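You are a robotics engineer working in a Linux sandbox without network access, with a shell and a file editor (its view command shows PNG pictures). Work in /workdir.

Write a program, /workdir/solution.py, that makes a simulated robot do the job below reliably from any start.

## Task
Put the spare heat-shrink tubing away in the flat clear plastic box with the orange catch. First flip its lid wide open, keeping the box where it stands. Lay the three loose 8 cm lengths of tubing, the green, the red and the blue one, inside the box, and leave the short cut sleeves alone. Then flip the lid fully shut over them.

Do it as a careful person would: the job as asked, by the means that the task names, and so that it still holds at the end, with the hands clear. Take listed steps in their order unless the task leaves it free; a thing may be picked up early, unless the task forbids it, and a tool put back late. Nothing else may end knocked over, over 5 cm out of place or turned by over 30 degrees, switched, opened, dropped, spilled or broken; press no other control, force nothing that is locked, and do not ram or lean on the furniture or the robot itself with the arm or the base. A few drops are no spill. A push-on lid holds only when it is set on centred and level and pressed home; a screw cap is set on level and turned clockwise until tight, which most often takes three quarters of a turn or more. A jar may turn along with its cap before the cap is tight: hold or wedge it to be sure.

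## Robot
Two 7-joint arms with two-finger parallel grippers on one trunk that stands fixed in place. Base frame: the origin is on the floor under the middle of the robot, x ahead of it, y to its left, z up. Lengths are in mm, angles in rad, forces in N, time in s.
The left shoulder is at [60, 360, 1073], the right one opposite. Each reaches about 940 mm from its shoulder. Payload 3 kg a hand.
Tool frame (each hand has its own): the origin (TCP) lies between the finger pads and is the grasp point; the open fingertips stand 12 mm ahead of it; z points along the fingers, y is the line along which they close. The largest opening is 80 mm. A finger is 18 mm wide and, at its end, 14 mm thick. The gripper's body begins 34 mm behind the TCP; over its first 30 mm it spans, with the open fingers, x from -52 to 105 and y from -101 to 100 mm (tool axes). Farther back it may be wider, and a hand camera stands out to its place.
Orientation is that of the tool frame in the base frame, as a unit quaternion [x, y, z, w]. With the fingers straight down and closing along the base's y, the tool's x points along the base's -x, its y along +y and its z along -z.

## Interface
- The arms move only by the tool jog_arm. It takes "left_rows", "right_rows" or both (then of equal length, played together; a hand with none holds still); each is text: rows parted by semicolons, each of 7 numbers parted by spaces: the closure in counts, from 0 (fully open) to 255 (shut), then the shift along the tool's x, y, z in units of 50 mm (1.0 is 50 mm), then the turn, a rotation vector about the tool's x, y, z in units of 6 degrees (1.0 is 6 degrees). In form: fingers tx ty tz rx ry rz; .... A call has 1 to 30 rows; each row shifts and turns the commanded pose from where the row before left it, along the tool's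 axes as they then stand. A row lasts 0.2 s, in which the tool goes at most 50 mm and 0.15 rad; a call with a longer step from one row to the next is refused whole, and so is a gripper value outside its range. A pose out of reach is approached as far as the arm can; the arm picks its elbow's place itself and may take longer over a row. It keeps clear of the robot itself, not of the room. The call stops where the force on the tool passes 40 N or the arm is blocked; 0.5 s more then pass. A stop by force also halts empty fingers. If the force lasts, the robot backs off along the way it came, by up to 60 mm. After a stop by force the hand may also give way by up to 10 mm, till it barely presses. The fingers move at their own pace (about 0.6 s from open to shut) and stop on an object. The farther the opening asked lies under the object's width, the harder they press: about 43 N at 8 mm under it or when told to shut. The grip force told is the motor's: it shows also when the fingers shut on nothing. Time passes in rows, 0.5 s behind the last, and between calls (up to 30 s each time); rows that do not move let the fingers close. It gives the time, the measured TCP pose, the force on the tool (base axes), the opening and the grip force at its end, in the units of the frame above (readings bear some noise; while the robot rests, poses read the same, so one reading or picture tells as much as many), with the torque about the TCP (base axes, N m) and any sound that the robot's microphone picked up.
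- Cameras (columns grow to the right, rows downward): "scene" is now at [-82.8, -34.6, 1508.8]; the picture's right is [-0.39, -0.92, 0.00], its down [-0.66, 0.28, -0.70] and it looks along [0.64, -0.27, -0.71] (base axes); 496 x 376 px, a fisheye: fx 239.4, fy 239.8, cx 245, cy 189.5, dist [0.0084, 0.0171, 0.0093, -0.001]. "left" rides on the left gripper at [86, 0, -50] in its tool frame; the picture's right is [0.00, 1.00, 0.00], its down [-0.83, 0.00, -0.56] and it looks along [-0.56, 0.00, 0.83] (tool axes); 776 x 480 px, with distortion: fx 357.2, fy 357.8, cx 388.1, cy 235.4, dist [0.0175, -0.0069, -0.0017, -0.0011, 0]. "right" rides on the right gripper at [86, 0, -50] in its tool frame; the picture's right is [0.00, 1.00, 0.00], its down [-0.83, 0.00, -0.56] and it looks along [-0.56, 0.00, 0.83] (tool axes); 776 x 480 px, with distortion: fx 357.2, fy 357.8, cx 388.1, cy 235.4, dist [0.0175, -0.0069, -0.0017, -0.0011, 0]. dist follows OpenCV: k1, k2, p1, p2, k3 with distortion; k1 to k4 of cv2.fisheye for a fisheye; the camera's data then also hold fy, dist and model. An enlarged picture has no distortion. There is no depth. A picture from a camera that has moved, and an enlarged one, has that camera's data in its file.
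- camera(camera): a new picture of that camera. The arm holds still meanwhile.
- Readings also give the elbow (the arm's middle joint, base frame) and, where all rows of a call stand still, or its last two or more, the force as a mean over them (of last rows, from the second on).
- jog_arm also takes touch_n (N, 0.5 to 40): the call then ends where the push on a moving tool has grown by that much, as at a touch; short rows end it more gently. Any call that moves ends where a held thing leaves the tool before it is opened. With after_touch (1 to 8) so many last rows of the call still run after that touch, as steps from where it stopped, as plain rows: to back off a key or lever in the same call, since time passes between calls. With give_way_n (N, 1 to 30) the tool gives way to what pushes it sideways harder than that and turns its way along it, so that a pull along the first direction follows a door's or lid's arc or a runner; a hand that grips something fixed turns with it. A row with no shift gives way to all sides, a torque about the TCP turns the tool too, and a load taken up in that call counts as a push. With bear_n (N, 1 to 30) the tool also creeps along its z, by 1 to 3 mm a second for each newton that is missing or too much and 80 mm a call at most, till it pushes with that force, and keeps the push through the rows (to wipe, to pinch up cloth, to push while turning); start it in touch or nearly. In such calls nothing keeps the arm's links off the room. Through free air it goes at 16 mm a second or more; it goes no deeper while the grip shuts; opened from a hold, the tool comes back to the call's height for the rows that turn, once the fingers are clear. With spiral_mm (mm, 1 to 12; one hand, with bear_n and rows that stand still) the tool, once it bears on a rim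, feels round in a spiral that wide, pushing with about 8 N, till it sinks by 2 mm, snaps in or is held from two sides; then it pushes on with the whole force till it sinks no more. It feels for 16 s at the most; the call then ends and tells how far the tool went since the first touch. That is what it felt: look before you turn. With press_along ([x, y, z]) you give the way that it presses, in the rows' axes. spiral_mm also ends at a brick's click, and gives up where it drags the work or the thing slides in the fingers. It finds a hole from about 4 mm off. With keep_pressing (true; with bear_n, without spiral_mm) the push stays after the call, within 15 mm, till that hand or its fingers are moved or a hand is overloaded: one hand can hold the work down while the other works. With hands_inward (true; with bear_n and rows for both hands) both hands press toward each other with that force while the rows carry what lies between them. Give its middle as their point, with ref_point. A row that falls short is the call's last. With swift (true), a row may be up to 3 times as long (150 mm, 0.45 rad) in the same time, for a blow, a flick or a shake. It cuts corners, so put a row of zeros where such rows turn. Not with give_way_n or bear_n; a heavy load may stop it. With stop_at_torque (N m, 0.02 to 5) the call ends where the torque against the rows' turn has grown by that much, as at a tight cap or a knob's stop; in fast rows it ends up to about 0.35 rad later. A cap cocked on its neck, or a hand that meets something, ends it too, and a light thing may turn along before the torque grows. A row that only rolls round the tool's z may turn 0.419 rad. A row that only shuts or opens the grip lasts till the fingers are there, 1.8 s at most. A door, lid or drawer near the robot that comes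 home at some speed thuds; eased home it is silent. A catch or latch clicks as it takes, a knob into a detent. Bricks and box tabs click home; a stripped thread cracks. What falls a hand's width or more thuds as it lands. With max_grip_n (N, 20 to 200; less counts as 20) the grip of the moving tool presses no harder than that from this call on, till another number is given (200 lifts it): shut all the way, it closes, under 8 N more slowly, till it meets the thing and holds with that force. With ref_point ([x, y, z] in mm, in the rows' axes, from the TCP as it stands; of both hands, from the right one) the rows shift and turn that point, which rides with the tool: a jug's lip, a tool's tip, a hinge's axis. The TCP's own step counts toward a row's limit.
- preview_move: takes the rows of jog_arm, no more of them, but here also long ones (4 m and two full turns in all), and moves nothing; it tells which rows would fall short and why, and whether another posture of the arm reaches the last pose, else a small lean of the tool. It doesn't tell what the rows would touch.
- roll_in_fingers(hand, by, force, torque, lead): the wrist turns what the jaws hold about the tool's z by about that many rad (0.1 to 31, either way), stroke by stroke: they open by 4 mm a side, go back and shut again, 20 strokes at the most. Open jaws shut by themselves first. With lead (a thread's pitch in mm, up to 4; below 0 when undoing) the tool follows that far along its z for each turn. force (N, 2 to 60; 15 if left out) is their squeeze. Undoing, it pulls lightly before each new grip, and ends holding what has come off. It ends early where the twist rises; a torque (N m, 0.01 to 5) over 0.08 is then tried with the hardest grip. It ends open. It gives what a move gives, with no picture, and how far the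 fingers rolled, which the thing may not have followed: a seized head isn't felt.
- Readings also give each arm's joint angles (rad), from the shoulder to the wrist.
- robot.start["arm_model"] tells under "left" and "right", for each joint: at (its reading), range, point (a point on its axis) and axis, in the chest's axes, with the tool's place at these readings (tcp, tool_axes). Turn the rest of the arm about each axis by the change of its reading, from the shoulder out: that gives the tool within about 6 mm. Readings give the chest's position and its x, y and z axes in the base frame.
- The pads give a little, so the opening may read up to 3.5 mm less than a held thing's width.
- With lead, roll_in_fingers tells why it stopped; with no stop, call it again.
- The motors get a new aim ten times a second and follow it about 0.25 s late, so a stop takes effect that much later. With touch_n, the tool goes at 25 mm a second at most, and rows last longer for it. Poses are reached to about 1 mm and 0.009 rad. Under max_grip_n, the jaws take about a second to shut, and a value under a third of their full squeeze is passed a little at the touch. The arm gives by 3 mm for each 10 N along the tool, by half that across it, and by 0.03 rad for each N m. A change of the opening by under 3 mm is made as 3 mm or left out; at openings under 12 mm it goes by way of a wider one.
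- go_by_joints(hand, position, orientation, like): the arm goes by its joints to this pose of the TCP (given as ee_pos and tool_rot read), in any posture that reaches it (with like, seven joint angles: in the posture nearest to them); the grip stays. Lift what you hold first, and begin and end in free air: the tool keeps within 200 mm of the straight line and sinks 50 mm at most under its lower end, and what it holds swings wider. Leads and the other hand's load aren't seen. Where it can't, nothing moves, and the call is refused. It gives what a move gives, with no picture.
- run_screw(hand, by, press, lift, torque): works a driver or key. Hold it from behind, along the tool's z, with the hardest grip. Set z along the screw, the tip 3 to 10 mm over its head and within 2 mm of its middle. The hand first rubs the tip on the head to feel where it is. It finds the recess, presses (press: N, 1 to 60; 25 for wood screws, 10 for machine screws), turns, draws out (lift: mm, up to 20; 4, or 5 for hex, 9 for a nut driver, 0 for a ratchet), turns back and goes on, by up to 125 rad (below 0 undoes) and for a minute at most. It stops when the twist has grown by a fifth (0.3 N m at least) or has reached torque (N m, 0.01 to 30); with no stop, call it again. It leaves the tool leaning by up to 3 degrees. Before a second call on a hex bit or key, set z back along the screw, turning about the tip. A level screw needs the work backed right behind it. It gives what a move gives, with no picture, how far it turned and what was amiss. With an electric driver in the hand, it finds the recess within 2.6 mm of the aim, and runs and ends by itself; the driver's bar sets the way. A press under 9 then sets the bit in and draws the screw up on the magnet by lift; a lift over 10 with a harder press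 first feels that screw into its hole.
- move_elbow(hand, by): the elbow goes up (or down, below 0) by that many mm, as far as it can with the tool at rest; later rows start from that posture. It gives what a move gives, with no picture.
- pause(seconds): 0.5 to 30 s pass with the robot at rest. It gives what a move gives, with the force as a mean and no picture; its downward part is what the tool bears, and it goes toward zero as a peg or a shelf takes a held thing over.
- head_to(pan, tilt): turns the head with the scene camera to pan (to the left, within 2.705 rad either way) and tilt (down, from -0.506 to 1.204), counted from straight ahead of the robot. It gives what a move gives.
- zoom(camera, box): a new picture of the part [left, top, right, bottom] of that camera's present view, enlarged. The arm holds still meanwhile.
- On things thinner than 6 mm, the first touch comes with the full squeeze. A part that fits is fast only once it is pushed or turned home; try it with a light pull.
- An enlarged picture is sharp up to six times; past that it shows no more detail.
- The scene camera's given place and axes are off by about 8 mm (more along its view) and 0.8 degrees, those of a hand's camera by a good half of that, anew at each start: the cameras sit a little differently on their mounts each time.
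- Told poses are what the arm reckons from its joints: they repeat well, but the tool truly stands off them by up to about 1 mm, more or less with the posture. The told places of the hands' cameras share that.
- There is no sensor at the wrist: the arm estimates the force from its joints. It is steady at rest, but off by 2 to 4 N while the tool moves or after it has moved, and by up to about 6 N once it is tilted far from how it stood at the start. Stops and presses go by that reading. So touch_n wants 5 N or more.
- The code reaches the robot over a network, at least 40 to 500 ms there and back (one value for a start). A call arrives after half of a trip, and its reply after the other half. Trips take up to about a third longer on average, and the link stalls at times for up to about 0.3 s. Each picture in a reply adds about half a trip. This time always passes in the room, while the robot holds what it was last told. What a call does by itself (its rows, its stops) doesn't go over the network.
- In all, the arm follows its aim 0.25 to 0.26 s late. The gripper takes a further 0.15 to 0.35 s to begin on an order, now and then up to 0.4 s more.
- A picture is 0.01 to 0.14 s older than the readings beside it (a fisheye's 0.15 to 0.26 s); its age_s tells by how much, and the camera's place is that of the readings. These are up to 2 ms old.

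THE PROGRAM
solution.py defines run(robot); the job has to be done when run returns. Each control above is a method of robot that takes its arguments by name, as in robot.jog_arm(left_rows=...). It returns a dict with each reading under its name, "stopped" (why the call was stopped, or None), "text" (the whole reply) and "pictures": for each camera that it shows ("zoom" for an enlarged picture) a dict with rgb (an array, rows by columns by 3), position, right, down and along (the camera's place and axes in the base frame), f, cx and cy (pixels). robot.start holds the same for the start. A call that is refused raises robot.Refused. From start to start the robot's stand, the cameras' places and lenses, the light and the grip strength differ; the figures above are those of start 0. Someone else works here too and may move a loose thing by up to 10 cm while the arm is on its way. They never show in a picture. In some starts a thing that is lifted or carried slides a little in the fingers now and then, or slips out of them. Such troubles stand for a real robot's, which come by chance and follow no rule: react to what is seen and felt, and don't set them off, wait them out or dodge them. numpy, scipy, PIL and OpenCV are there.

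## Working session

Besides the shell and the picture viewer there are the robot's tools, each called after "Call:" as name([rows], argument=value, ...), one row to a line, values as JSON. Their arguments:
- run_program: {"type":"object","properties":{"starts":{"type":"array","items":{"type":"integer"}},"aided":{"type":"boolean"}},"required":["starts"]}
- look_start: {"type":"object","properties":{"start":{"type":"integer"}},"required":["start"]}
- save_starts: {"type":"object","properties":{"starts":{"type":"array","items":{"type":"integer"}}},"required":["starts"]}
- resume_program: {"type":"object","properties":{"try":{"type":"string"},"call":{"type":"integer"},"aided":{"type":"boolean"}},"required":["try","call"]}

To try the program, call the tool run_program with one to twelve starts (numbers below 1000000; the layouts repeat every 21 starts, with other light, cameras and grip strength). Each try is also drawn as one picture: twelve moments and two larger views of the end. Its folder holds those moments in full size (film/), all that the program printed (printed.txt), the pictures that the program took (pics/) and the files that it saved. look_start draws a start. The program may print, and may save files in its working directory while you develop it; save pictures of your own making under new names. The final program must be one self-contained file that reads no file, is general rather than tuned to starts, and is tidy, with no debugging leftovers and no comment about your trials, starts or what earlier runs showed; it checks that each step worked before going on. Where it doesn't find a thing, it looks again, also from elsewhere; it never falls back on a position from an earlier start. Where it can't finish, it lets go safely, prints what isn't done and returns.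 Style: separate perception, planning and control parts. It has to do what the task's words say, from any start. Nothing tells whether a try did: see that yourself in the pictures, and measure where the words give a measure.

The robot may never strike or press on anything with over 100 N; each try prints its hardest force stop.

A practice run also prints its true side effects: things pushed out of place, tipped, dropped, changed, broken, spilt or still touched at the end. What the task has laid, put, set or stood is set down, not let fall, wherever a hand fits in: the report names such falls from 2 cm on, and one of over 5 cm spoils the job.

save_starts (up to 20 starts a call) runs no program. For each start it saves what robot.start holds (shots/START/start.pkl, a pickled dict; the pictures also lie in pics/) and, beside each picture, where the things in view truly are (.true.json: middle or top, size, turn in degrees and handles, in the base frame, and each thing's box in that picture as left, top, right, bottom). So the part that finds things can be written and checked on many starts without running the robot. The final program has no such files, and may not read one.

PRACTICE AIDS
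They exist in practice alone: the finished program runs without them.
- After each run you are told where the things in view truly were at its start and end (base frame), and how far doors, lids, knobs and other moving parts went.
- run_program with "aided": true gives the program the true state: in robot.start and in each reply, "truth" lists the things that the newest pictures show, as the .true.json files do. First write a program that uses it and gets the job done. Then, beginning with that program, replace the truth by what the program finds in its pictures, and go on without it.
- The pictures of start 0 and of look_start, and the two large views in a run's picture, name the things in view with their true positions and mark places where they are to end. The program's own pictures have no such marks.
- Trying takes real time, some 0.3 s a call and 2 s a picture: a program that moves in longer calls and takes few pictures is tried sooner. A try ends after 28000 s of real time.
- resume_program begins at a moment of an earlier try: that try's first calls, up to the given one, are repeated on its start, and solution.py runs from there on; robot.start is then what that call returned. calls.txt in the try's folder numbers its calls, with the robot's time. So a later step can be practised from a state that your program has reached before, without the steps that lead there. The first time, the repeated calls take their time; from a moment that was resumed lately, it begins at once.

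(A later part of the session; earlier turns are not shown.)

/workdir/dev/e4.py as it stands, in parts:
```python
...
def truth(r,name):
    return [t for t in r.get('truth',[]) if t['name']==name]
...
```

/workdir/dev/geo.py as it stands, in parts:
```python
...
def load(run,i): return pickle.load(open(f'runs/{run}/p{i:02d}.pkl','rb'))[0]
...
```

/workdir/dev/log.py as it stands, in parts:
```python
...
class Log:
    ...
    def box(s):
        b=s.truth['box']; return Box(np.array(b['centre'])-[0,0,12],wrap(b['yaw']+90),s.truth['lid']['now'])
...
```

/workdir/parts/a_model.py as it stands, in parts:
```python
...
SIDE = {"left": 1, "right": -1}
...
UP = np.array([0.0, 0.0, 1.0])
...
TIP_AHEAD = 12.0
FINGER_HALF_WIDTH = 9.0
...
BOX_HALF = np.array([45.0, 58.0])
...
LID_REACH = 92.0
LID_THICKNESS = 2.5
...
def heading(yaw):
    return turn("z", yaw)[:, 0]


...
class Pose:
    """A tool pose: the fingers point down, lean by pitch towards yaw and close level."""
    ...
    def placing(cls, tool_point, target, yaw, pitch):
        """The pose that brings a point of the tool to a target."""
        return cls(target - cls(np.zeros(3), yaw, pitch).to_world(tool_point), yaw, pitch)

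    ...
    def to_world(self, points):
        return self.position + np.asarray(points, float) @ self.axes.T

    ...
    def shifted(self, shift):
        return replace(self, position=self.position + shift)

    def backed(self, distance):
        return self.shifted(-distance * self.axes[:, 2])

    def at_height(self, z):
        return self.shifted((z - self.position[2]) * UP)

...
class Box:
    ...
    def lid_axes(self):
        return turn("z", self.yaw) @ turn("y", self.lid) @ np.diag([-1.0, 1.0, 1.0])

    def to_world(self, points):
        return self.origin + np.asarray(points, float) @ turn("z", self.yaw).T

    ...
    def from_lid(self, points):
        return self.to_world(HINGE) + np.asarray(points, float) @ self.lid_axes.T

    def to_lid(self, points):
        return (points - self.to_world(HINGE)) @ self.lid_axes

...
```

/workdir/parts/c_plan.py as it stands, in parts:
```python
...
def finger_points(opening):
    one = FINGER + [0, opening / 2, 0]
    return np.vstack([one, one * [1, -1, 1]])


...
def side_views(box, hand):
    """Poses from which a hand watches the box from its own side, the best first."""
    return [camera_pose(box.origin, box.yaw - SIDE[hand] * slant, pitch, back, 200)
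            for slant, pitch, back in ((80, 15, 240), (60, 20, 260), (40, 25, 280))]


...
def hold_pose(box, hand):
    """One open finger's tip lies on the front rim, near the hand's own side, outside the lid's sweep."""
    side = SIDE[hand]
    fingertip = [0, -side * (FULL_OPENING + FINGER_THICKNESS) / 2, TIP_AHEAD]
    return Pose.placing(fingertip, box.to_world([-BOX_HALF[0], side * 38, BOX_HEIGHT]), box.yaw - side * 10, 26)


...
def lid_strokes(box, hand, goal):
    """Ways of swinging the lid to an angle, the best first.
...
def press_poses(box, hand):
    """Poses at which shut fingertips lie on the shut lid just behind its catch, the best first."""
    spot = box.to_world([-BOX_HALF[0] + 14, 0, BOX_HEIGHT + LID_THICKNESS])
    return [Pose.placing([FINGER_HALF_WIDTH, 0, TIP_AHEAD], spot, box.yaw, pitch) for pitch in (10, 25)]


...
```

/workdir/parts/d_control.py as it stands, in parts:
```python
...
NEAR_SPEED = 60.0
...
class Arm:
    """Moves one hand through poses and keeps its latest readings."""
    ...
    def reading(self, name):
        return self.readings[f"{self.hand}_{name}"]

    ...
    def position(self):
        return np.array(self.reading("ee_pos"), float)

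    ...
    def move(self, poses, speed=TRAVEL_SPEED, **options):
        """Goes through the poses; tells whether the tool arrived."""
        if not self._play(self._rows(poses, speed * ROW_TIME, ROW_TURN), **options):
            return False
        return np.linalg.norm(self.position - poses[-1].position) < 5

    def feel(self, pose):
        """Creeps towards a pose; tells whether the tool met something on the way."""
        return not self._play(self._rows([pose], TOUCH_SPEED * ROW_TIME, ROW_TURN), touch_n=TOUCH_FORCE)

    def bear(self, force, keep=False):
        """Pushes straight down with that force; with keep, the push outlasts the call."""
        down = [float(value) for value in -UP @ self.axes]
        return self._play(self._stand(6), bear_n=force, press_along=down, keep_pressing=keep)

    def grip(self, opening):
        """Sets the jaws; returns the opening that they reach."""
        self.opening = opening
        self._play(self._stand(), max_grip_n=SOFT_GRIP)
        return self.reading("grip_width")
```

```bash
cd /workdir && ls && ls parts dev && cat parts/a_model.py && cat parts/c_plan.py
```

```text
dev
m.py
mont.py
parts
pics
runs
shots
solution.py
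start0
summ.py
v
dev:
c5.npy
e1.py
e2.py
e3.py
e4.py
e5.py
e6.py
e7.py
fit1.py
geo.py
hand.py
lib0.py
log.py
t1.py

parts:
a_model.py
c_plan.py
d_control.py
"""Put the three loose lengths of heat-shrink tubing away in the clear box.

One hand presses the light box to the bench while the other flips the lid. Each tube is
then pinched off the bench and laid slantwise in the box, which keeps the wide hand clear
of the standing lid. The lid is flipped back in the same way and pressed home.

Lengths are in mm and angles in degrees, unless a name says otherwise.
"""
import itertools
from dataclasses import dataclass, replace

import cv2
import numpy as np
from scipy.optimize import least_squares
from scipy.spatial.transform import Rotation

# ======================================================================================
# Shapes and frames
# ======================================================================================

SIDE = {"left": 1, "right": -1}
OTHER = {"left": "right", "right": "left"}
SHOULDER = {"left": np.array([60.0, 360.0]), "right": np.array([60.0, -360.0])}
UP = np.array([0.0, 0.0, 1.0])

FULL_OPENING = 80.0
TIP_AHEAD = 12.0
FINGER_HALF_WIDTH = 9.0
FINGER_THICKNESS = 14.0

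# The box's frame stands on the bench under its middle: u to the hinge, v along the hinge.
BOX_HALF = np.array([45.0, 58.0])
BOX_HEIGHT = 24.0
WALL = 3.0
FLOOR = 2.0
HINGE = np.array([47.0, 0.0, 24.0])
LID_REACH = 92.0
LID_THICKNESS = 2.5
CATCH_REACH = 101.0
CATCH_HALF_WIDTH = 12.0
LID_STOP = 110.0

TUBE_LENGTH = 80.0
TUBE_DIAMETER = {"green": 7.5, "blue": 5.5, "red": 5.5}


class Unfinished(Exception):
    """A step cannot be done; the message says why."""


def turn(axis, angle):
    return Rotation.from_euler(axis, angle, degrees=True).as_matrix()


def wrap(angle):
    return (angle + 180.0) % 360.0 - 180.0


def heading(yaw):
    return turn("z", yaw)[:, 0]


def bearing(vector):
    return float(np.degrees(np.arctan2(vector[1], vector[0])))


def unit(vector):
    return vector / np.linalg.norm(vector, axis=-1, keepdims=True)


@dataclass(frozen=True)
class Pose:
    """A tool pose: the fingers point down, lean by pitch towards yaw and close level."""
    position: np.ndarray
    yaw: float
    pitch: float

    @classmethod
    def placing(cls, tool_point, target, yaw, pitch):
        """The pose that brings a point of the tool to a target."""
        return cls(target - cls(np.zeros(3), yaw, pitch).to_world(tool_point), yaw, pitch)

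    @property
    def axes(self):
        return turn("z", self.yaw) @ turn("y", -self.pitch) @ np.diag([-1.0, 1.0, -1.0])

    def to_world(self, points):
        return self.position + np.asarray(points, float) @ self.axes.T

    def to_tool(self, points):
        return (points - self.position) @ self.axes

    def shifted(self, shift):
        return replace(self, position=self.position + shift)

    def backed(self, distance):
        return self.shifted(-distance * self.axes[:, 2])

    def at_height(self, z):
        return self.shifted((z - self.position[2]) * UP)

    def towards(self, other, share):
        return Pose(self.position + share * (other.position - self.position),
                    self.yaw + share * (other.yaw - self.yaw),
                    self.pitch + share * (other.pitch - self.pitch))


@dataclass(frozen=True)
class Box:
    """The box; its lid's frame lies on the hinge: to the catch, along the hinge, opening."""
    origin: np.ndarray
    yaw: float
    lid: float

    @property
    def bench(self):
        return self.origin[2]

    @property
    def lid_axes(self):
        return turn("z", self.yaw) @ turn("y", self.lid) @ np.diag([-1.0, 1.0, 1.0])

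    def to_world(self, points):
        return self.origin + np.asarray(points, float) @ turn("z", self.yaw).T

    def to_box(self, points):
        return (points - self.origin) @ turn("z", self.yaw)

    def from_lid(self, points):
        return self.to_world(HINGE) + np.asarray(points, float) @ self.lid_axes.T

    def to_lid(self, points):
        return (points - self.to_world(HINGE)) @ self.lid_axes

    def moved_from(self, other):
        """How far the corners stand from those of another sighting."""
        corners = [[u, v, 0.0] for u in (-BOX_HALF[0], BOX_HALF[0]) for v in (-BOX_HALF[1], BOX_HALF[1])]
        return np.linalg.norm((self.to_world(corners) - other.to_world(corners))[:, :2], axis=1).max()


@dataclass(frozen=True)
class Tube:
    colour: str
    centre: np.ndarray
    yaw: float

    @property
    def ends(self):
        return self.centre + np.outer([-0.5, 0.5], TUBE_LENGTH * heading(self.yaw))


# ======================================================================================
# Planning
# ======================================================================================

def block(low, high, spacing):
    """Points on the surface of an axis-aligned block."""
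    axes = [np.linspace(a, b, int(np.ceil(abs(b - a) / spacing)) + 1) for a, b in zip(low, high)]
    points = np.array(list(itertools.product(*axes)))
    return points[np.any(np.isclose(points, low) | np.isclose(points, high), axis=1)]


def make_finger():
    """The finger on the tool's +y side with the jaws shut; it flares behind its pad."""
    points = block([-FINGER_HALF_WIDTH, 0, -34], [FINGER_HALF_WIDTH, FINGER_THICKNESS, TIP_AHEAD], 1.5)
    points[:, 1] *= np.interp(-points[:, 2], [6, 26], [1.0, 25.0 / FINGER_THICKNESS])
    return points


FINGER = make_finger()
HAND_BODY = np.vstack([block([-20, -102, -60], [20, 102, -34], 5), block([-28, -104, -125], [28, 104, -60], 8),
                       block([-52, -16, -82], [-28, 16, -44], 5), block([-45, -45, -210], [45, 45, -110], 10),
                       block([-15, -15, -14], [15, 15, 14], 5) @ turn("y", -34).T + [91, 0, -61]])


def finger_points(opening):
    one = FINGER + [0, opening / 2, 0]
    return np.vstack([one, one * [1, -1, 1]])


def block_distance(points, low, high):
    """Signed distance of points from an axis-aligned block."""
    excess = np.maximum(np.array(low) - points, points - np.array(high))
    return np.linalg.norm(np.maximum(excess, 0), axis=1) + np.minimum(excess.max(axis=1), 0)


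def clearance(points, box):
    """The least distance of the points from the box's walls, lid and catch."""
    local, on_lid = np.abs(box.to_box(points)), box.to_lid(points)
    (u, v), far = BOX_HALF, -1e3
    return min(block_distance(local, [u - WALL, far, far], [u, v, BOX_HEIGHT]).min(),
               block_distance(local, [far, v - WALL, far], [u, v, BOX_HEIGHT]).min(),
               block_distance(on_lid, [0, -v, 0], [LID_REACH, v, LID_THICKNESS]).min(),
               block_distance(on_lid, [0, -CATCH_HALF_WIDTH, -1], [CATCH_REACH, CATCH_HALF_WIDTH, 3]).min())


def hand_clearance(pose, opening, box):
    body = pose.to_world(HAND_BODY)
    return min(clearance(body, box), clearance(pose.to_world(finger_points(opening)), box),
               body[:, 2].min() - box.bench)


def tip_depth(pitch):
    """How far the fingertips' lowest edge lies under the TCP."""
    return TIP_AHEAD * np.cos(np.radians(pitch)) + FINGER_HALF_WIDTH * np.sin(np.radians(abs(pitch)))


def camera_pose(target, yaw, pitch, back, height):
    """The pose whose camera stands that far back from a target and that high over it."""
    return Pose.placing([86, 0, -50], target - back * heading(yaw) + height * UP, yaw, pitch)


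def side_views(box, hand):
    """Poses from which a hand watches the box from its own side, the best first."""
    return [camera_pose(box.origin, box.yaw - SIDE[hand] * slant, pitch, back, 200)
            for slant, pitch, back in ((80, 15, 240), (60, 20, 260), (40, 25, 280))]


def top_views(box, hand):
    """Poses from which a hand looks down into the box, the best first."""
    return [camera_pose(box.origin, box.yaw - SIDE[hand] * slant, pitch, back, 215)
            for slant, pitch, back in ((0, 5, 100), (15, 10, 130), (25, 20, 190))]


def hold_pose(box, hand):
    """One open finger's tip lies on the front rim, near the hand's own side, outside the lid's sweep."""
    side = SIDE[hand]
    fingertip = [0, -side * (FULL_OPENING + FINGER_THICKNESS) / 2, TIP_AHEAD]
    return Pose.placing(fingertip, box.to_world([-BOX_HALF[0], side * 38, BOX_HEIGHT]), box.yaw - side * 10, 26)


def lid_contact(box, hand, angle, pushing, slant, pitch):
    """Shut fingers reach in over the lid's side edge and just touch it as it stands at that angle.

    With pushing = 1 they touch its inner face, with -1 its outer face.
    """
    side, lid = SIDE[hand], replace(box, lid=angle)
    radius = np.interp(angle, [25, 60], [90, 76]) if pushing > 0 else 80
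    overlap = np.interp(angle, [20, 40], [8, 14]) if pushing > 0 else 16
    pose = Pose.placing([-FINGER_HALF_WIDTH, 0, TIP_AHEAD], lid.from_lid([radius, side * (BOX_HALF[1] - overlap), 0]),
                        box.yaw - side * slant, pitch)
    points = lid.to_lid(pose.to_world(finger_points(0)))
    over = points[(points[:, 0] < LID_REACH) & (np.abs(points[:, 1]) < BOX_HALF[1]), 2]
    gap = -over.max() if pushing > 0 else LID_THICKNESS - over.min()
    return pose.shifted(gap * lid.lid_axes[:, 2])


def lid_strokes(box, hand, goal):
    """Ways of swinging the lid to an angle, the best first.

    Each comes in from beside the box, follows the lid's arc and goes out to the side again.
    """
    pushing = 1 if goal > box.lid else -1
    lead = np.interp(box.lid, [20, 40], [2, 7]) if pushing > 0 else 7
    angles = np.linspace(box.lid - pushing * lead, goal, int(abs(goal - box.lid) / 4) + 3)
    outward = heading(box.yaw + SIDE[hand] * 90)
    for last_slant, pitch in ((75, 40), (55, 45), (40, 50)):
        def contact(angle):
            return lid_contact(box, hand, angle, pushing, np.interp(angle, [45, 100], [90, last_slant]),
                               np.interp(angle, [25, 60], [40, pitch]))
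        arc = [contact(angle) for angle in angles]
        eased = arc[-1].shifted(-pushing * 8 * replace(box, lid=goal).lid_axes[:, 2])
        yield [arc[0].shifted(40 * outward)] + arc + [eased, eased.shifted(45 * outward + 20 * UP)]


def press_poses(box, hand):
    """Poses at which shut fingertips lie on the shut lid just behind its catch, the best first."""
    spot = box.to_world([-BOX_HALF[0] + 14, 0, BOX_HEIGHT + LID_THICKNESS])
    return [Pose.placing([FINGER_HALF_WIDTH, 0, TIP_AHEAD], spot, box.yaw, pitch) for pitch in (10, 25)]


@dataclass(frozen=True)
class Grasp:
    hand: str
    pose: Pose
    opening: float


def grasps(tube, box):
    """Ways of pinching a tube, the best first.

    The fingers take it short of its middle, so that it reaches ahead of the hand into the box.
    Jaws that come askew turn the tube into line as they shut.
    """
    options = []
    for hand, flip, askew, pitch, ahead, opening in itertools.product(
            SIDE, (0, 180), (0, -15, 15, -30, 30), (12, 20, 28), (12, 2, 17), (26, 16)):
        reach = tube.centre[:2] - SHOULDER[hand]
        along = bearing(reach) + wrap(tube.yaw + flip - bearing(reach))
        off_reach = abs(along + askew - bearing(reach))
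        if off_reach < 125 and (opening > 20 or not askew):
            cost = (np.linalg.norm(reach) / 20 + max(0, off_reach - 80) / 5 + abs(askew) + (pitch - 12) / 4
                    + abs(ahead - 12) / 4 + (26 - opening) / 2)
            spot = tube.centre - ahead * heading(along) - TUBE_DIAMETER[tube.colour] / 2 * UP
            pose = Pose.placing([0, 0, TIP_AHEAD], spot, along + askew, pitch).at_height(spot[2] + tip_depth(pitch))
            options.append((cost, Grasp(hand, pose, opening + abs(askew) / 3)))
    for _, grasp in sorted(options, key=lambda option: option[0]):
        if all(hand_clearance(grasp.pose.shifted(rise * UP), grasp.opening, box) > 4 for rise in (0, 25, 50, 75, 100)):
            yield grasp


RELEASE_OPENING = 14.0
LANES = (-16.0, 0.0, 16.0)


def lay_poses(box, centre_in_tool, pitch, lane, height):
    """Poses that hold a level tube slantwise in the box with the fingertips that high, the best first."""
    for slant, shift in itertools.product((36, 30, 24), (0, -5, 5, -10, 10, -20)):
        pose = Pose.placing(centre_in_tool, box.to_world([0, lane + shift, 0]), box.yaw + slant, pitch)
        pose = pose.at_height(box.bench + height + tip_depth(pitch))
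        if all(hand_clearance(pose.shifted(rise * UP), RELEASE_OPENING, box) > 4 for rise in (0, 20)):
            yield pose
```

```bash
cd /workdir && cat parts/d_control.py && cat dev/log.py && cat dev/e7.py && cat dev/geo.py && cat m.py
```

```text
# ======================================================================================
# Control
# ======================================================================================

ROW_TIME = 0.2
ROW_TURN = 7.0
MAX_ROWS = 30
TRAVEL_SPEED = 180.0
NEAR_SPEED = 60.0
TOUCH_SPEED = 6.0
TOUCH_FORCE = 6.0
SOFT_GRIP = 20.0


class Arm:
    """Moves one hand through poses and keeps its latest readings."""

    def __init__(self, robot, hand):
        self.robot, self.hand = robot, hand
        self.readings = robot.start
        self.opening = FULL_OPENING

    def reading(self, name):
        return self.readings[f"{self.hand}_{name}"]

    @property
    def position(self):
        return np.array(self.reading("ee_pos"), float)

    @property
    def axes(self):
        return Rotation.from_quat(self.reading("tool_rot")).as_matrix()

    @property
    def pose(self):
        yaw = wrap(bearing(self.axes[:, 1]) - 90 + SIDE[self.hand] * 40) - SIDE[self.hand] * 40
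        fingers = self.axes[:, 2]
        return Pose(self.position, yaw, float(np.degrees(np.arctan2(fingers @ heading(yaw), -fingers[2]))))

    def _rows(self, poses, step, turn_step):
        """Rows that lead from where the tool stands through the poses."""
        closure = int(round(255 * (1 - self.opening / FULL_OPENING)))
        last, position, axes, rows = self.pose, self.position, self.axes, []
        for goal in poses:
            swing = np.hypot(goal.yaw - last.yaw, goal.pitch - last.pitch)
            count = int(max(np.linalg.norm(goal.position - last.position) / step, swing / turn_step)) + 1
            for share in np.arange(1, count + 1) / count:
                pose = last.towards(goal, share)
                shift = (pose.position - position) @ axes / 50.0
                spin = Rotation.from_matrix(axes.T @ pose.axes).as_rotvec(degrees=True) / 6.0
                rows.append(f"{closure} " + " ".join(f"{value:.5f}" for value in (*shift, *spin)))
                position, axes = pose.position, pose.axes
            last = goal
        return rows

    def _play(self, rows, **options):
        """Sends the rows; tells whether they all ran."""
        for first in range(0, len(rows), MAX_ROWS):
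            text = "; ".join(rows[first:first + MAX_ROWS])
            self.readings = self.robot.jog_arm(**{f"{self.hand}_rows": text}, **options)
            if self.readings["stopped"]:
                return False
        return True

    def _stand(self, count=1):
        return [f"{int(round(255 * (1 - self.opening / FULL_OPENING)))} 0 0 0 0 0 0"] * count

    def can_reach(self, poses):
        rows = self._rows(poses, 1000.0, 60.0)
        reply = self.robot.preview_move(**{f"{self.hand}_rows": "; ".join(rows)})
        return "would fall short" not in reply["text"]

    def move(self, poses, speed=TRAVEL_SPEED, **options):
        """Goes through the poses; tells whether the tool arrived."""
        if not self._play(self._rows(poses, speed * ROW_TIME, ROW_TURN), **options):
            return False
        return np.linalg.norm(self.position - poses[-1].position) < 5

    def feel(self, pose):
        """Creeps towards a pose; tells whether the tool met something on the way."""
        return not self._play(self._rows([pose], TOUCH_SPEED * ROW_TIME, ROW_TURN), touch_n=TOUCH_FORCE)

    def bear(self, force, keep=False):
        """Pushes straight down with that force; with keep, the push outlasts the call."""
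        down = [float(value) for value in -UP @ self.axes]
        return self._play(self._stand(6), bear_n=force, press_along=down, keep_pressing=keep)

    def grip(self, opening):
        """Sets the jaws; returns the opening that they reach."""
        self.opening = opening
        self._play(self._stand(), max_grip_n=SOFT_GRIP)
        return self.reading("grip_width")


import pickle
np.set_printoptions(precision=1,suppress=True)
class Log:
    def __init__(s,r): s.r=r; s.start=r.start; s.Refused=r.Refused; s.truth={}; s.n=0; s.up(r.start)
    def up(s,o):
        T=o.get('truth',[]); s.all=T
        for t in T:
            if t['name']=='tubing box lid': s.truth['lid']=t
            if t['name']=='tubing box' and 'centre' in t: s.truth['box']=t
    def __getattr__(s,n):
        def f(**k):
            o=getattr(s.r,n)(**k); s.up(o); s.last=o
            if o.get('stopped') and 'as much as was asked' not in o['stopped']: print('STOP',o['stopped'])
            if n=='preview_move' and 'short' in o['text']: print('PREV',o['text'][:200])
            for l in o['text'].split('\n'):
                if 'sound' in l or 'hear' in l or 'click' in l: print('SND',l)
            return o
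        return f
    def box(s):
        b=s.truth['box']; return Box(np.array(b['centre'])-[0,0,12],wrap(b['yaw']+90),s.truth['lid']['now'])
    def shot(s,arm,tag,box=None):
        o=s.camera(camera=arm.hand) if box is None else s.zoom(camera=arm.hand,box=box)
        p=o['pictures'][arm.hand if box is None else 'zoom']
        pickle.dump(dict(tag=tag,hand=arm.hand,pic=p,truth=o.get('truth'),box=dict(s.truth),pos=arm.position,axes=arm.axes,w=arm.reading('grip_width')),open('s%02d.pkl'%s.n,'wb')); s.n+=1
        return p
def run(robot):
    robot=Log(robot)
    L,R=Arm(robot,'left'),Arm(robot,'right')
    robot.camera(camera='right')
    b0=b=robot.box()
    def rep(tag):
        c=robot.box(); print(tag,'lid',c.lid,'box',c.origin-b0.origin,c.yaw,robot.truth['box']['tilt'])
    def swing(goal):
        b=robot.box(); h=hold_pose(b,'left')
        L.move([h.backed(30).at_height(L.position[2]),h.backed(30)])
        L.move([h.backed(12),h.shifted(4*UP)],NEAR_SPEED); print('touch',L.feel(h.shifted(-6*UP)),L.position-h.position)
        L.bear(7,True); rep('held')
        for s in lid_strokes(b,'right',goal):
            if R.can_reach(s[:1]+s[1::4]+s[-2:]): break
        R.move([s[0].shifted(60*UP)]); R.grip(0); R.move([s[0]]); 
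        print(R.move(s[1:],NEAR_SPEED),R.position-s[-1].position); rep('swung')
        R.opening=80; R.move([side_views(b,'right')[0]]); robot.shot(R,'side'); rep('look')
        L.readings=R.readings; print(L.position-h.position,L.reading('wrist_force'))
        L.move([L.pose.shifted(4*UP),h.backed(12),h.backed(35)],NEAR_SPEED); L.move([L.pose.shifted([-30,60,120]),side_views(b,'left')[0]]); robot.shot(L,'side'); rep('free')
    R.move([side_views(b,'right')[0]]); robot.shot(R,'side')
    swing(107)
    swing(25)
    b=robot.box(); p=press_poses(b,'right')[0]
    L.move([L.pose.shifted([-100,100,0])])
    R.grip(0)
    s=[lid_contact(b,'right',a,-1,90,40) for a in np.linspace(b.lid+7,5,7)]
    R.move([s[0].shifted(30*UP),s[0]]); R.move(s+[s[-1].shifted(20*UP)],NEAR_SPEED); rep('low')
    R.move([p.shifted(50*UP),p.shifted(14*UP)]); print(R.feel(p.shifted(-6*UP)),R.position-p.position); rep('touch')
    R.bear(12); print(R.position-p.position); rep('press')
    R.move([p.shifted(50*UP)]); rep('off')
    R.opening=80
    R.move([side_views(b,'right')[0]]); robot.shot(R,'side'); rep('end')
import pickle,numpy as np,cv2
from scipy.spatial.transform import Rotation as Rot
from scipy.optimize import least_squares
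def load(run,i): return pickle.load(open(f'runs/{run}/p{i:02d}.pkl','rb'))[0]
def cam(p,c):
    C=np.c_[p['right'],p['down'],p['along']]
    return p['position']+C@c[:3], C@Rot.from_rotvec(np.radians(c[3:6])).as_matrix()
def proj(p,X,c=np.zeros(6)):
    o,C=cam(p,c); q=(np.atleast_2d(X)-o)@C; x,y=q[:,0]/q[:,2],q[:,1]/q[:,2]
    if 'dist' in p:
        k1,k2,p1,p2,k3=p['dist']; r2=x*x+y*y; s=1+k1*r2+k2*r2**2+k3*r2**3
        x,y=x*s+2*p1*x*y+p2*(r2+2*x*x),y*s+p1*(r2+2*y*y)+2*p2*x*y
    return np.c_[p['f']*x+p['cx'],p.get('fy',p['f'])*y+p['cy']]
def tri(obs,c):
    return least_squares(lambda X:np.concatenate([proj(p,X,c)[0]-uv for p,uv in obs]),[700,0,820.])
import sys,cv2,numpy as np
out,cols=sys.argv[1],int(sys.argv[2]); ims=[cv2.imread(f) for f in sys.argv[3:]]
h=max(i.shape[0] for i in ims); w=max(i.shape[1] for i in ims)
rows=-(-len(ims)//cols); M=np.zeros((rows*h,cols*w,3),np.uint8)
for k,i in enumerate(ims): M[k//cols*h:k//cols*h+i.shape[0],k%cols*w:k%cols*w+i.shape[1]]=i
s=min(1,1600/max(M.shape[:2])); cv2.imwrite(out,cv2.resize(M,None,fx=s,fy=s,interpolation=cv2.INTER_AREA))
```

```bash
cd /workdir && ls runs runs/009_start3 runs/009_start3/film runs/009_start3/pics; cat runs/009_start3/printed.txt; cat runs/009_start4/printed.txt; cat summ.py; python - <<'E'
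import pickle,cv2,glob
for r in ['009_start3','009_start4']:
    for f in sorted(glob.glob(f'runs/{r}/s*.pkl')):
        d=pickle.load(open(f,'rb')); cv2.imwrite(f'v/{r}_{f[-7:-4]}.png',d['pic']['rgb'][...,::-1]); print(f,d['hand'],d['box']['lid']['now'],d['pic']['rgb'].shape)
E
python m.py v/m.png 2 v/009_start3_s0*.png
```

```text
runs:
003_start2
004_start2
005_start5
006_start0
006_start1
006_start3
006_start4
006_start7
006_start8
007_start3
008_start3
009_start3
009_start4

runs/009_start3:
calls.txt
film
film.png
pics
printed.txt
s00.pkl
s01.pkl
s02.pkl
s03.pkl
s04.pkl
s05.pkl
solution.py

runs/009_start3/film:
00_0s.png
01_8s.png
02_20s.png
03_26s.png
04_32s.png
05_47s.png
06_52s.png
07_67s.png
08_74s.png
09_81s.png
10_92s.png
11_92s.png

runs/009_start3/pics:
000_left.json
000_left.png
000_right.json
000_right.png
000_scene.json
000_scene.png
001_right.json
001_right.png
003_right.json
003_right.png
019_right.json
019_right.png
023_left.json
023_left.png
038_right.json
038_right.png
042_left.json
042_left.png
055_right.json
055_right.png
touch True [ 0.  -0.7  0.5]
held lid 17.9 box [ 1. -1.  0.] 0.0 0
True [-0.1  0.6  0.2]
swung lid 98.9 box [7. 2. 0.] 4.0 0
look lid 98.9 box [7. 2. 0.] 4.0 0
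[ 0.4 -0.6 -1.5] [1.5, 1.6, 7.0]
free lid 98.9 box [7. 2. 0.] 4.0 0
touch True [ 0.2 -0.2  1. ]
held lid 99.0 box [8. 2. 0.] 4.0 0
True [-0.5 -0.1 -0.2]
swung lid 25.2 box [9. 2. 0.] 4.0 0
look lid 25.1 box [9. 2. 0.] 4.0 0
[ 0.3 -0.2 -0.4] [0.0, 0.2, 7.1]
free lid 24.9 box [9. 2. 0.] 3.0 0
low lid 4.8 box [9. 2. 0.] 3.0 0
SND heard: click
True [ 1.  -0.3  0.7]
touch lid -0.0 box [10.  2.  0.] 3.0 0
[1.1 0.4 0.6]
press lid -0.0 box [11.  3.  0.] 3.0 0
off lid -0.0 box [10.  3.  0.] 3.0 0
end lid -0.0 box [10.  3.  0.] 3.0 0
touch True [ 0.1 -0.5  0.5]
held lid 18.2 box [1. 0. 0.] 0.0 0
True [ 0.4 -0.3 -0.3]
swung lid 100.0 box [6. 3. 0.] 4.0 0
look lid 100.0 box [7. 3. 0.] 4.0 0
[ 0.3 -0.9 -1.8] [-1.8, 1.1, 5.9]
free lid 100.0 box [7. 3. 0.] 4.0 0
touch True [0.4 0.3 0.4]
held lid 100.1 box [8. 3. 0.] 4.0 0
True [-0.1 -0.1 -0.9]
swung lid 25.0 box [9. 3. 0.] 3.0 0
look lid 25.0 box [10.  2.  0.] 3.0 0
[ 0.6  0.2 -1.4] [-2.0, 2.3, 6.6]
free lid 24.9 box [10.  2.  0.] 3.0 0
low lid 5.8 box [10.  2.  0.] 3.0 0
True [0.9 0.6 3.6]
touch lid 2.5 box [11.  3.  0.] 3.0 0
[1.  0.9 2.6]
press lid 1.8 box [11.  3.  0.] 3.0 0
off lid 2.8 box [11.  3.  0.] 3.0 0
end lid 2.8 box [11.  3.  0.] 3.0 0
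import pickle,json,glob,sys
for i in map(int,sys.argv[1:]):
    s=pickle.load(open(f'shots/{i}/start.pkl','rb'))
    print('==',i,s['left_ee_pos'],s['left_tool_rot'],s['right_ee_pos'],s['right_tool_rot'],s['head pan, tilt'],s['chest position'])
    seen={}
    for f in glob.glob(f'shots/{i}/pics/*true.json'):
        for t in json.load(open(f))['things']:
            t.pop('box',None)
            seen[json.dumps(t)]=t
    for t in sorted(seen.values(),key=lambda t:t['name']):
        if 'top' in t: continue
        if t['name']=='tubing box lid': print('   lid',t['pivot'],t['axis'],t['handles'],t['now'],t['shut_open'])
        elif 'size' in t: print('  ',t['name'][:12],t['centre'],t['size'],t['yaw'],t['tilt'])
        else: print('  ',t)
runs/009_start3/s00.pkl right 18.6 (480, 776, 3)
runs/009_start3/s01.pkl right 98.9 (480, 776, 3)
runs/009_start3/s02.pkl left 98.9 (480, 776, 3)
runs/009_start3/s03.pkl right 25.1 (480, 776, 3)
runs/009_start3/s04.pkl left 24.9 (480, 776, 3)
runs/009_start3/s05.pkl right -0.0 (480, 776, 3)
runs/009_start4/s00.pkl right 18.6 (480, 776, 3)
runs/009_start4/s01.pkl right 100.0 (480, 776, 3)
runs/009_start4/s02.pkl left 100.0 (480, 776, 3)
runs/009_start4/s03.pkl right 25.0 (480, 776, 3)
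runs/009_start4/s04.pkl left 24.9 (480, 776, 3)
runs/009_start4/s05.pkl right 2.8 (480, 776, 3)
```

View /workdir/v/m.png

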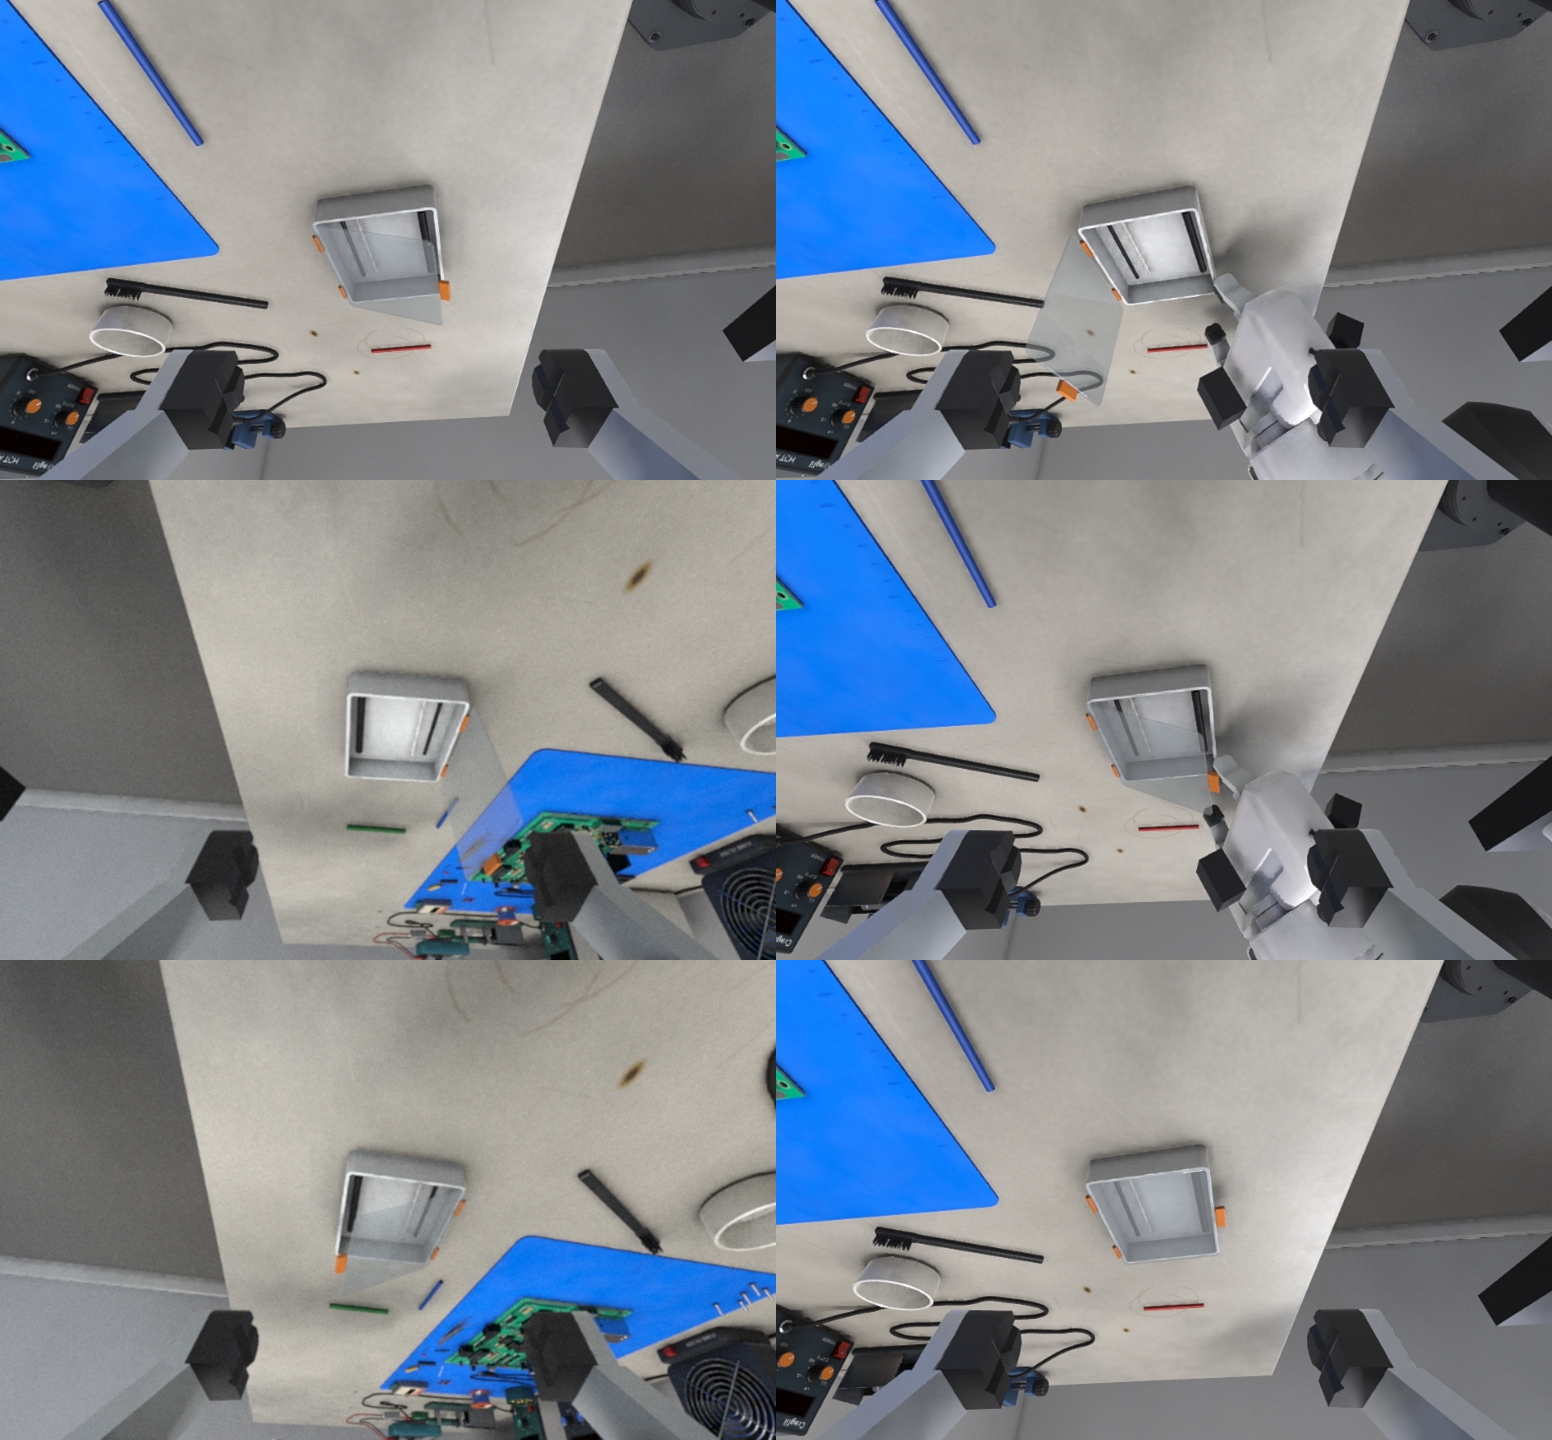

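```bash
cd /workdir && cat > dev/e8.py <<'E'
def run(robot):
    robot=Log(robot)
    L,R=Arm(robot,'left'),Arm(robot,'right')
    robot.camera(camera='right')
    b0=b=robot.box()
    def rep(tag):
        c=robot.box(); print(tag,'lid',c.lid,'box',c.origin-b0.origin,c.yaw,robot.truth['box']['tilt'],R.reading('wrist_force'))
    R.move([side_views(b,'right')[0]])
    h=hold_pose(b,'left')
    L.move([h.backed(30).at_height(L.position[2]),h.backed(30)])
    L.move([h.backed(12),h.shifted(4*UP)],NEAR_SPEED); print('touch',L.feel(h.shifted(-6*UP)),L.position-h.position)
    L.bear(7,True); rep('held')
    s=next(lid_strokes(b,'right',107))
    R.move([s[0].shifted(60*UP)]); R.grip(0); R.move([s[0]]); 
    for k in range(1,len(s),3):
        R.move(s[k:k+3],NEAR_SPEED); rep(k)
    robot.pause(seconds=5); rep('wait')
E
cat parts/a_model.py parts/c_plan.py parts/d_control.py dev/log.py dev/e8.py > solution.py
```

```text
(no output)
```

Call:
run_program(starts=[3], aided=true)

```text
start 3: the program ran to its end; ended at 39 s after 19 calls; force stops 0; side effects: tubing box is still touched; picture: runs/010_start3/film.png
truly, at the start (base frame, mm): tubing box lid middle [751.0, -50.0, 841.0], turned to 18.6 degrees (shut 0.0, open 110.0); wide heat-shrink tubing middle [770.0, -270.0, 803.0], turned -90.0 degrees; tubing box top [750.0, -50.0, 802.0], turned -90.0 degrees; medium heat-shrink tubing middle [770.0, 170.0, 803.0], turned -90.0 degrees; medium heat-shrink tubing middle [850.0, -210.0, 803.0], turned 0.0 degrees; tubing box middle [750.0, -50.0, 812.0], turned -90.0 degrees; narrow heat-shrink tubing middle [767.0, -54.0, 804.0], turned 1.0 degrees; narrow heat-shrink tubing middle [779.0, -49.0, 804.0], turned 0.0 degrees
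truly, at the end (base frame, mm): tubing box lid middle [811.0, -43.0, 872.0], turned to 99.2 degrees (shut 0.0, open 110.0); wide heat-shrink tubing middle [770.0, -270.0, 803.0], turned -90.0 degrees; tubing box top [756.0, -47.0, 802.0], turned -86.0 degrees; medium heat-shrink tubing middle [770.0, 170.0, 803.0], turned -90.0 degrees; medium heat-shrink tubing middle [850.0, -210.0, 803.0], turned 0.0 degrees; wide heat-shrink tubing middle [722.0, -47.0, 806.0], turned 5.0 degrees; tubing box middle [756.0, -47.0, 812.0], turned -86.0 degrees; narrow heat-shrink tubing middle [773.0, -49.0, 804.0], turned 5.0 degrees; narrow heat-shrink tubing middle [785.0, -43.0, 804.0], turned 4.0 degrees; tweezers leaf middle [923.0, -316.0, 807.0], turned to 5.0 degrees (shut 5.0, open 0.0); curved tweezers middle [923.0, -316.0, 803.0], turned -90.0 degrees; video chip middle [1009.0, -228.0, 811.0], turned -90.0 degrees; flux brush middle [959.0, -5.0, 807.0], turned -28.0 degrees; upright blue capacitor middle [1063.0, -239.0, 824.0], turned to -0.0 degrees (shut 0.0, open 68.0); phase trimmer wheel middle [1036.0, -300.0, 810.0], turned to -0.0 degrees (shut -130.0, open 130.0); bus buffer chip middle [1029.0, -331.0, 811.0], turned -90.0 degrees
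truly, parts that move: tubing box lid turns from 0 (shut) to 110 (open) degrees: 18.6 at the start, 18 to 99.2 on the way, 99.2 at the end; tweezers leaf turns from 5 (shut) to 0 (open) degrees: 5 at the start, 5 to 5 on the way, 5 at the end; phase trimmer wheel turns from -130 (shut) to 130 (open) degrees: -0 at the start, -0 to -0 on the way, -0 at the end; upright blue capacitor turns from 0 (shut) to 68 (open) degrees: -0 at the start, -0 to -0 on the way, -0 at the end
touch True [ 1.2 -0.5  1.6]
held lid 18.2 box [ 1. -1.  0.] 0.0 0 [-0.6, 0.0, -0.5]
1 lid 23.3 box [ 1. -1.  0.] 0.0 0 [-0.1, -1.3, -2.1]
4 lid 28.4 box [3. 1. 2.] 1.0 2 [-2.4, -2.3, -2.7]
7 lid 39.3 box [5. 3. 1.] 3.0 1 [-1.2, -2.1, -2.2]
10 lid 50.7 box [6. 3. 0.] 4.0 0 [-1.7, -0.1, -0.1]
13 lid 62.0 box [6. 3. 0.] 4.0 0 [-1.2, -1.1, -0.6]
16 lid 73.8 box [6. 3. 0.] 4.0 0 [-0.5, -0.5, 0.2]
19 lid 84.3 box [6. 3. 0.] 4.0 0 [-1.8, 0.2, -1.0]
22 lid 97.0 box [6. 3. 0.] 4.0 0 [-1.1, 0.4, -0.9]
25 lid 99.2 box [6. 3. 0.] 4.0 0 [-1.6, 1.0, 0.2]
wait lid 99.2 box [6. 3. 0.] 4.0 0 [-1.6, 1.0, 0.2]
```

```bash
cd /workdir && python - <<'E'
s=open('parts/c_plan.py').read()
a=s.index('def lid_contact('); b=s.index('def press_poses(')
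new='''LOW_LID = 38.0


def lid_contact(lid, hand, pushing, radius, overlap, slant, pitch):
    """Shut fingers reach in over the lid's side edge and just touch it.

    With pushing = 1 they touch its inner face, with -1 its outer face.
    """
    side = SIDE[hand]
    pose = Pose.placing([-FINGER_HALF_WIDTH, 0, TIP_AHEAD], lid.from_lid([radius, side * (BOX_HALF[1] - overlap), 0]),
                        lid.yaw - side * slant, pitch)
    points = lid.to_lid(pose.to_world(finger_points(0)))
    over = points[(points[:, 0] < LID_REACH) & (np.abs(points[:, 1]) < BOX_HALF[1]), 2]
    gap = -over.max() if pushing > 0 else LID_THICKNESS - over.min()
    return pose.shifted(gap * lid.lid_axes[:, 2])


def lid_strokes(box, hand, goal):
    """Ways of swinging the lid to an angle, the best first.

    Each comes in from beside the box, follows the lid's arc and goes out to the side again.
    The fingers keep to one place on the lid, since sliding inward would wedge them under it.
    """
    pushing = 1 if goal > box.lid else -1
    if pushing < 0:
        radius, overlap, lead = 80, 16, 7
    elif box.lid < LOW_LID:
        radius, overlap, lead = 90, 8, 2
    else:
        radius, overlap, lead = 76, 14, 7
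    angles = np.linspace(box.lid - pushing * lead, goal, int(abs(goal - box.lid) / 4) + 3)
    outward = heading(box.yaw + SIDE[hand] * 90)
    for last_slant, pitch in ((75, 40), (55, 45), (40, 50)):
        arc = [lid_contact(replace(box, lid=angle), hand, pushing, radius, overlap,
                           np.interp(angle, [45, 100], [90, last_slant]), np.interp(angle, [25, 60], [40, pitch]))
               for angle in angles]
        eased = arc[-1].shifted(-pushing * 8 * replace(box, lid=goal).lid_axes[:, 2])
        yield [arc[0].shifted(40 * outward)] + arc + [eased, eased.shifted(45 * outward + 20 * UP)]


'''
open('parts/c_plan.py','w').write(s[:a]+new+s[b:])
E
cat > dev/e8.py <<'E'
def run(robot):
    robot=Log(robot)
    L,R=Arm(robot,'left'),Arm(robot,'right')
    robot.camera(camera='right')
    b0=b=robot.box()
    def rep(tag):
        c=robot.box(); print(tag,'lid',c.lid,'box',c.origin-b0.origin,c.yaw,robot.truth['box']['tilt'],R.reading('wrist_force'))
    R.move([side_views(b,'right')[0]])
    h=hold_pose(b,'left')
    L.move([h.backed(30).at_height(L.position[2]),h.backed(30)])
    L.move([h.backed(12),h.shifted(4*UP)],NEAR_SPEED); print('touch',L.feel(h.shifted(-6*UP)),L.position-h.position)
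    L.bear(7,True); rep('held')
    for goal in (48,108):
        s=next(lid_strokes(robot.box(),'right',goal))
        R.move([s[0].shifted(60*UP)]); R.grip(0); R.move([s[0]]); 
        for k in range(1,len(s),3):
            R.move(s[k:k+3],NEAR_SPEED); rep(k)
    robot.pause(seconds=5); rep('wait')
E
cat parts/a_model.py parts/c_plan.py parts/d_control.py dev/log.py dev/e8.py > solution.py
```

```text
(no output)
```

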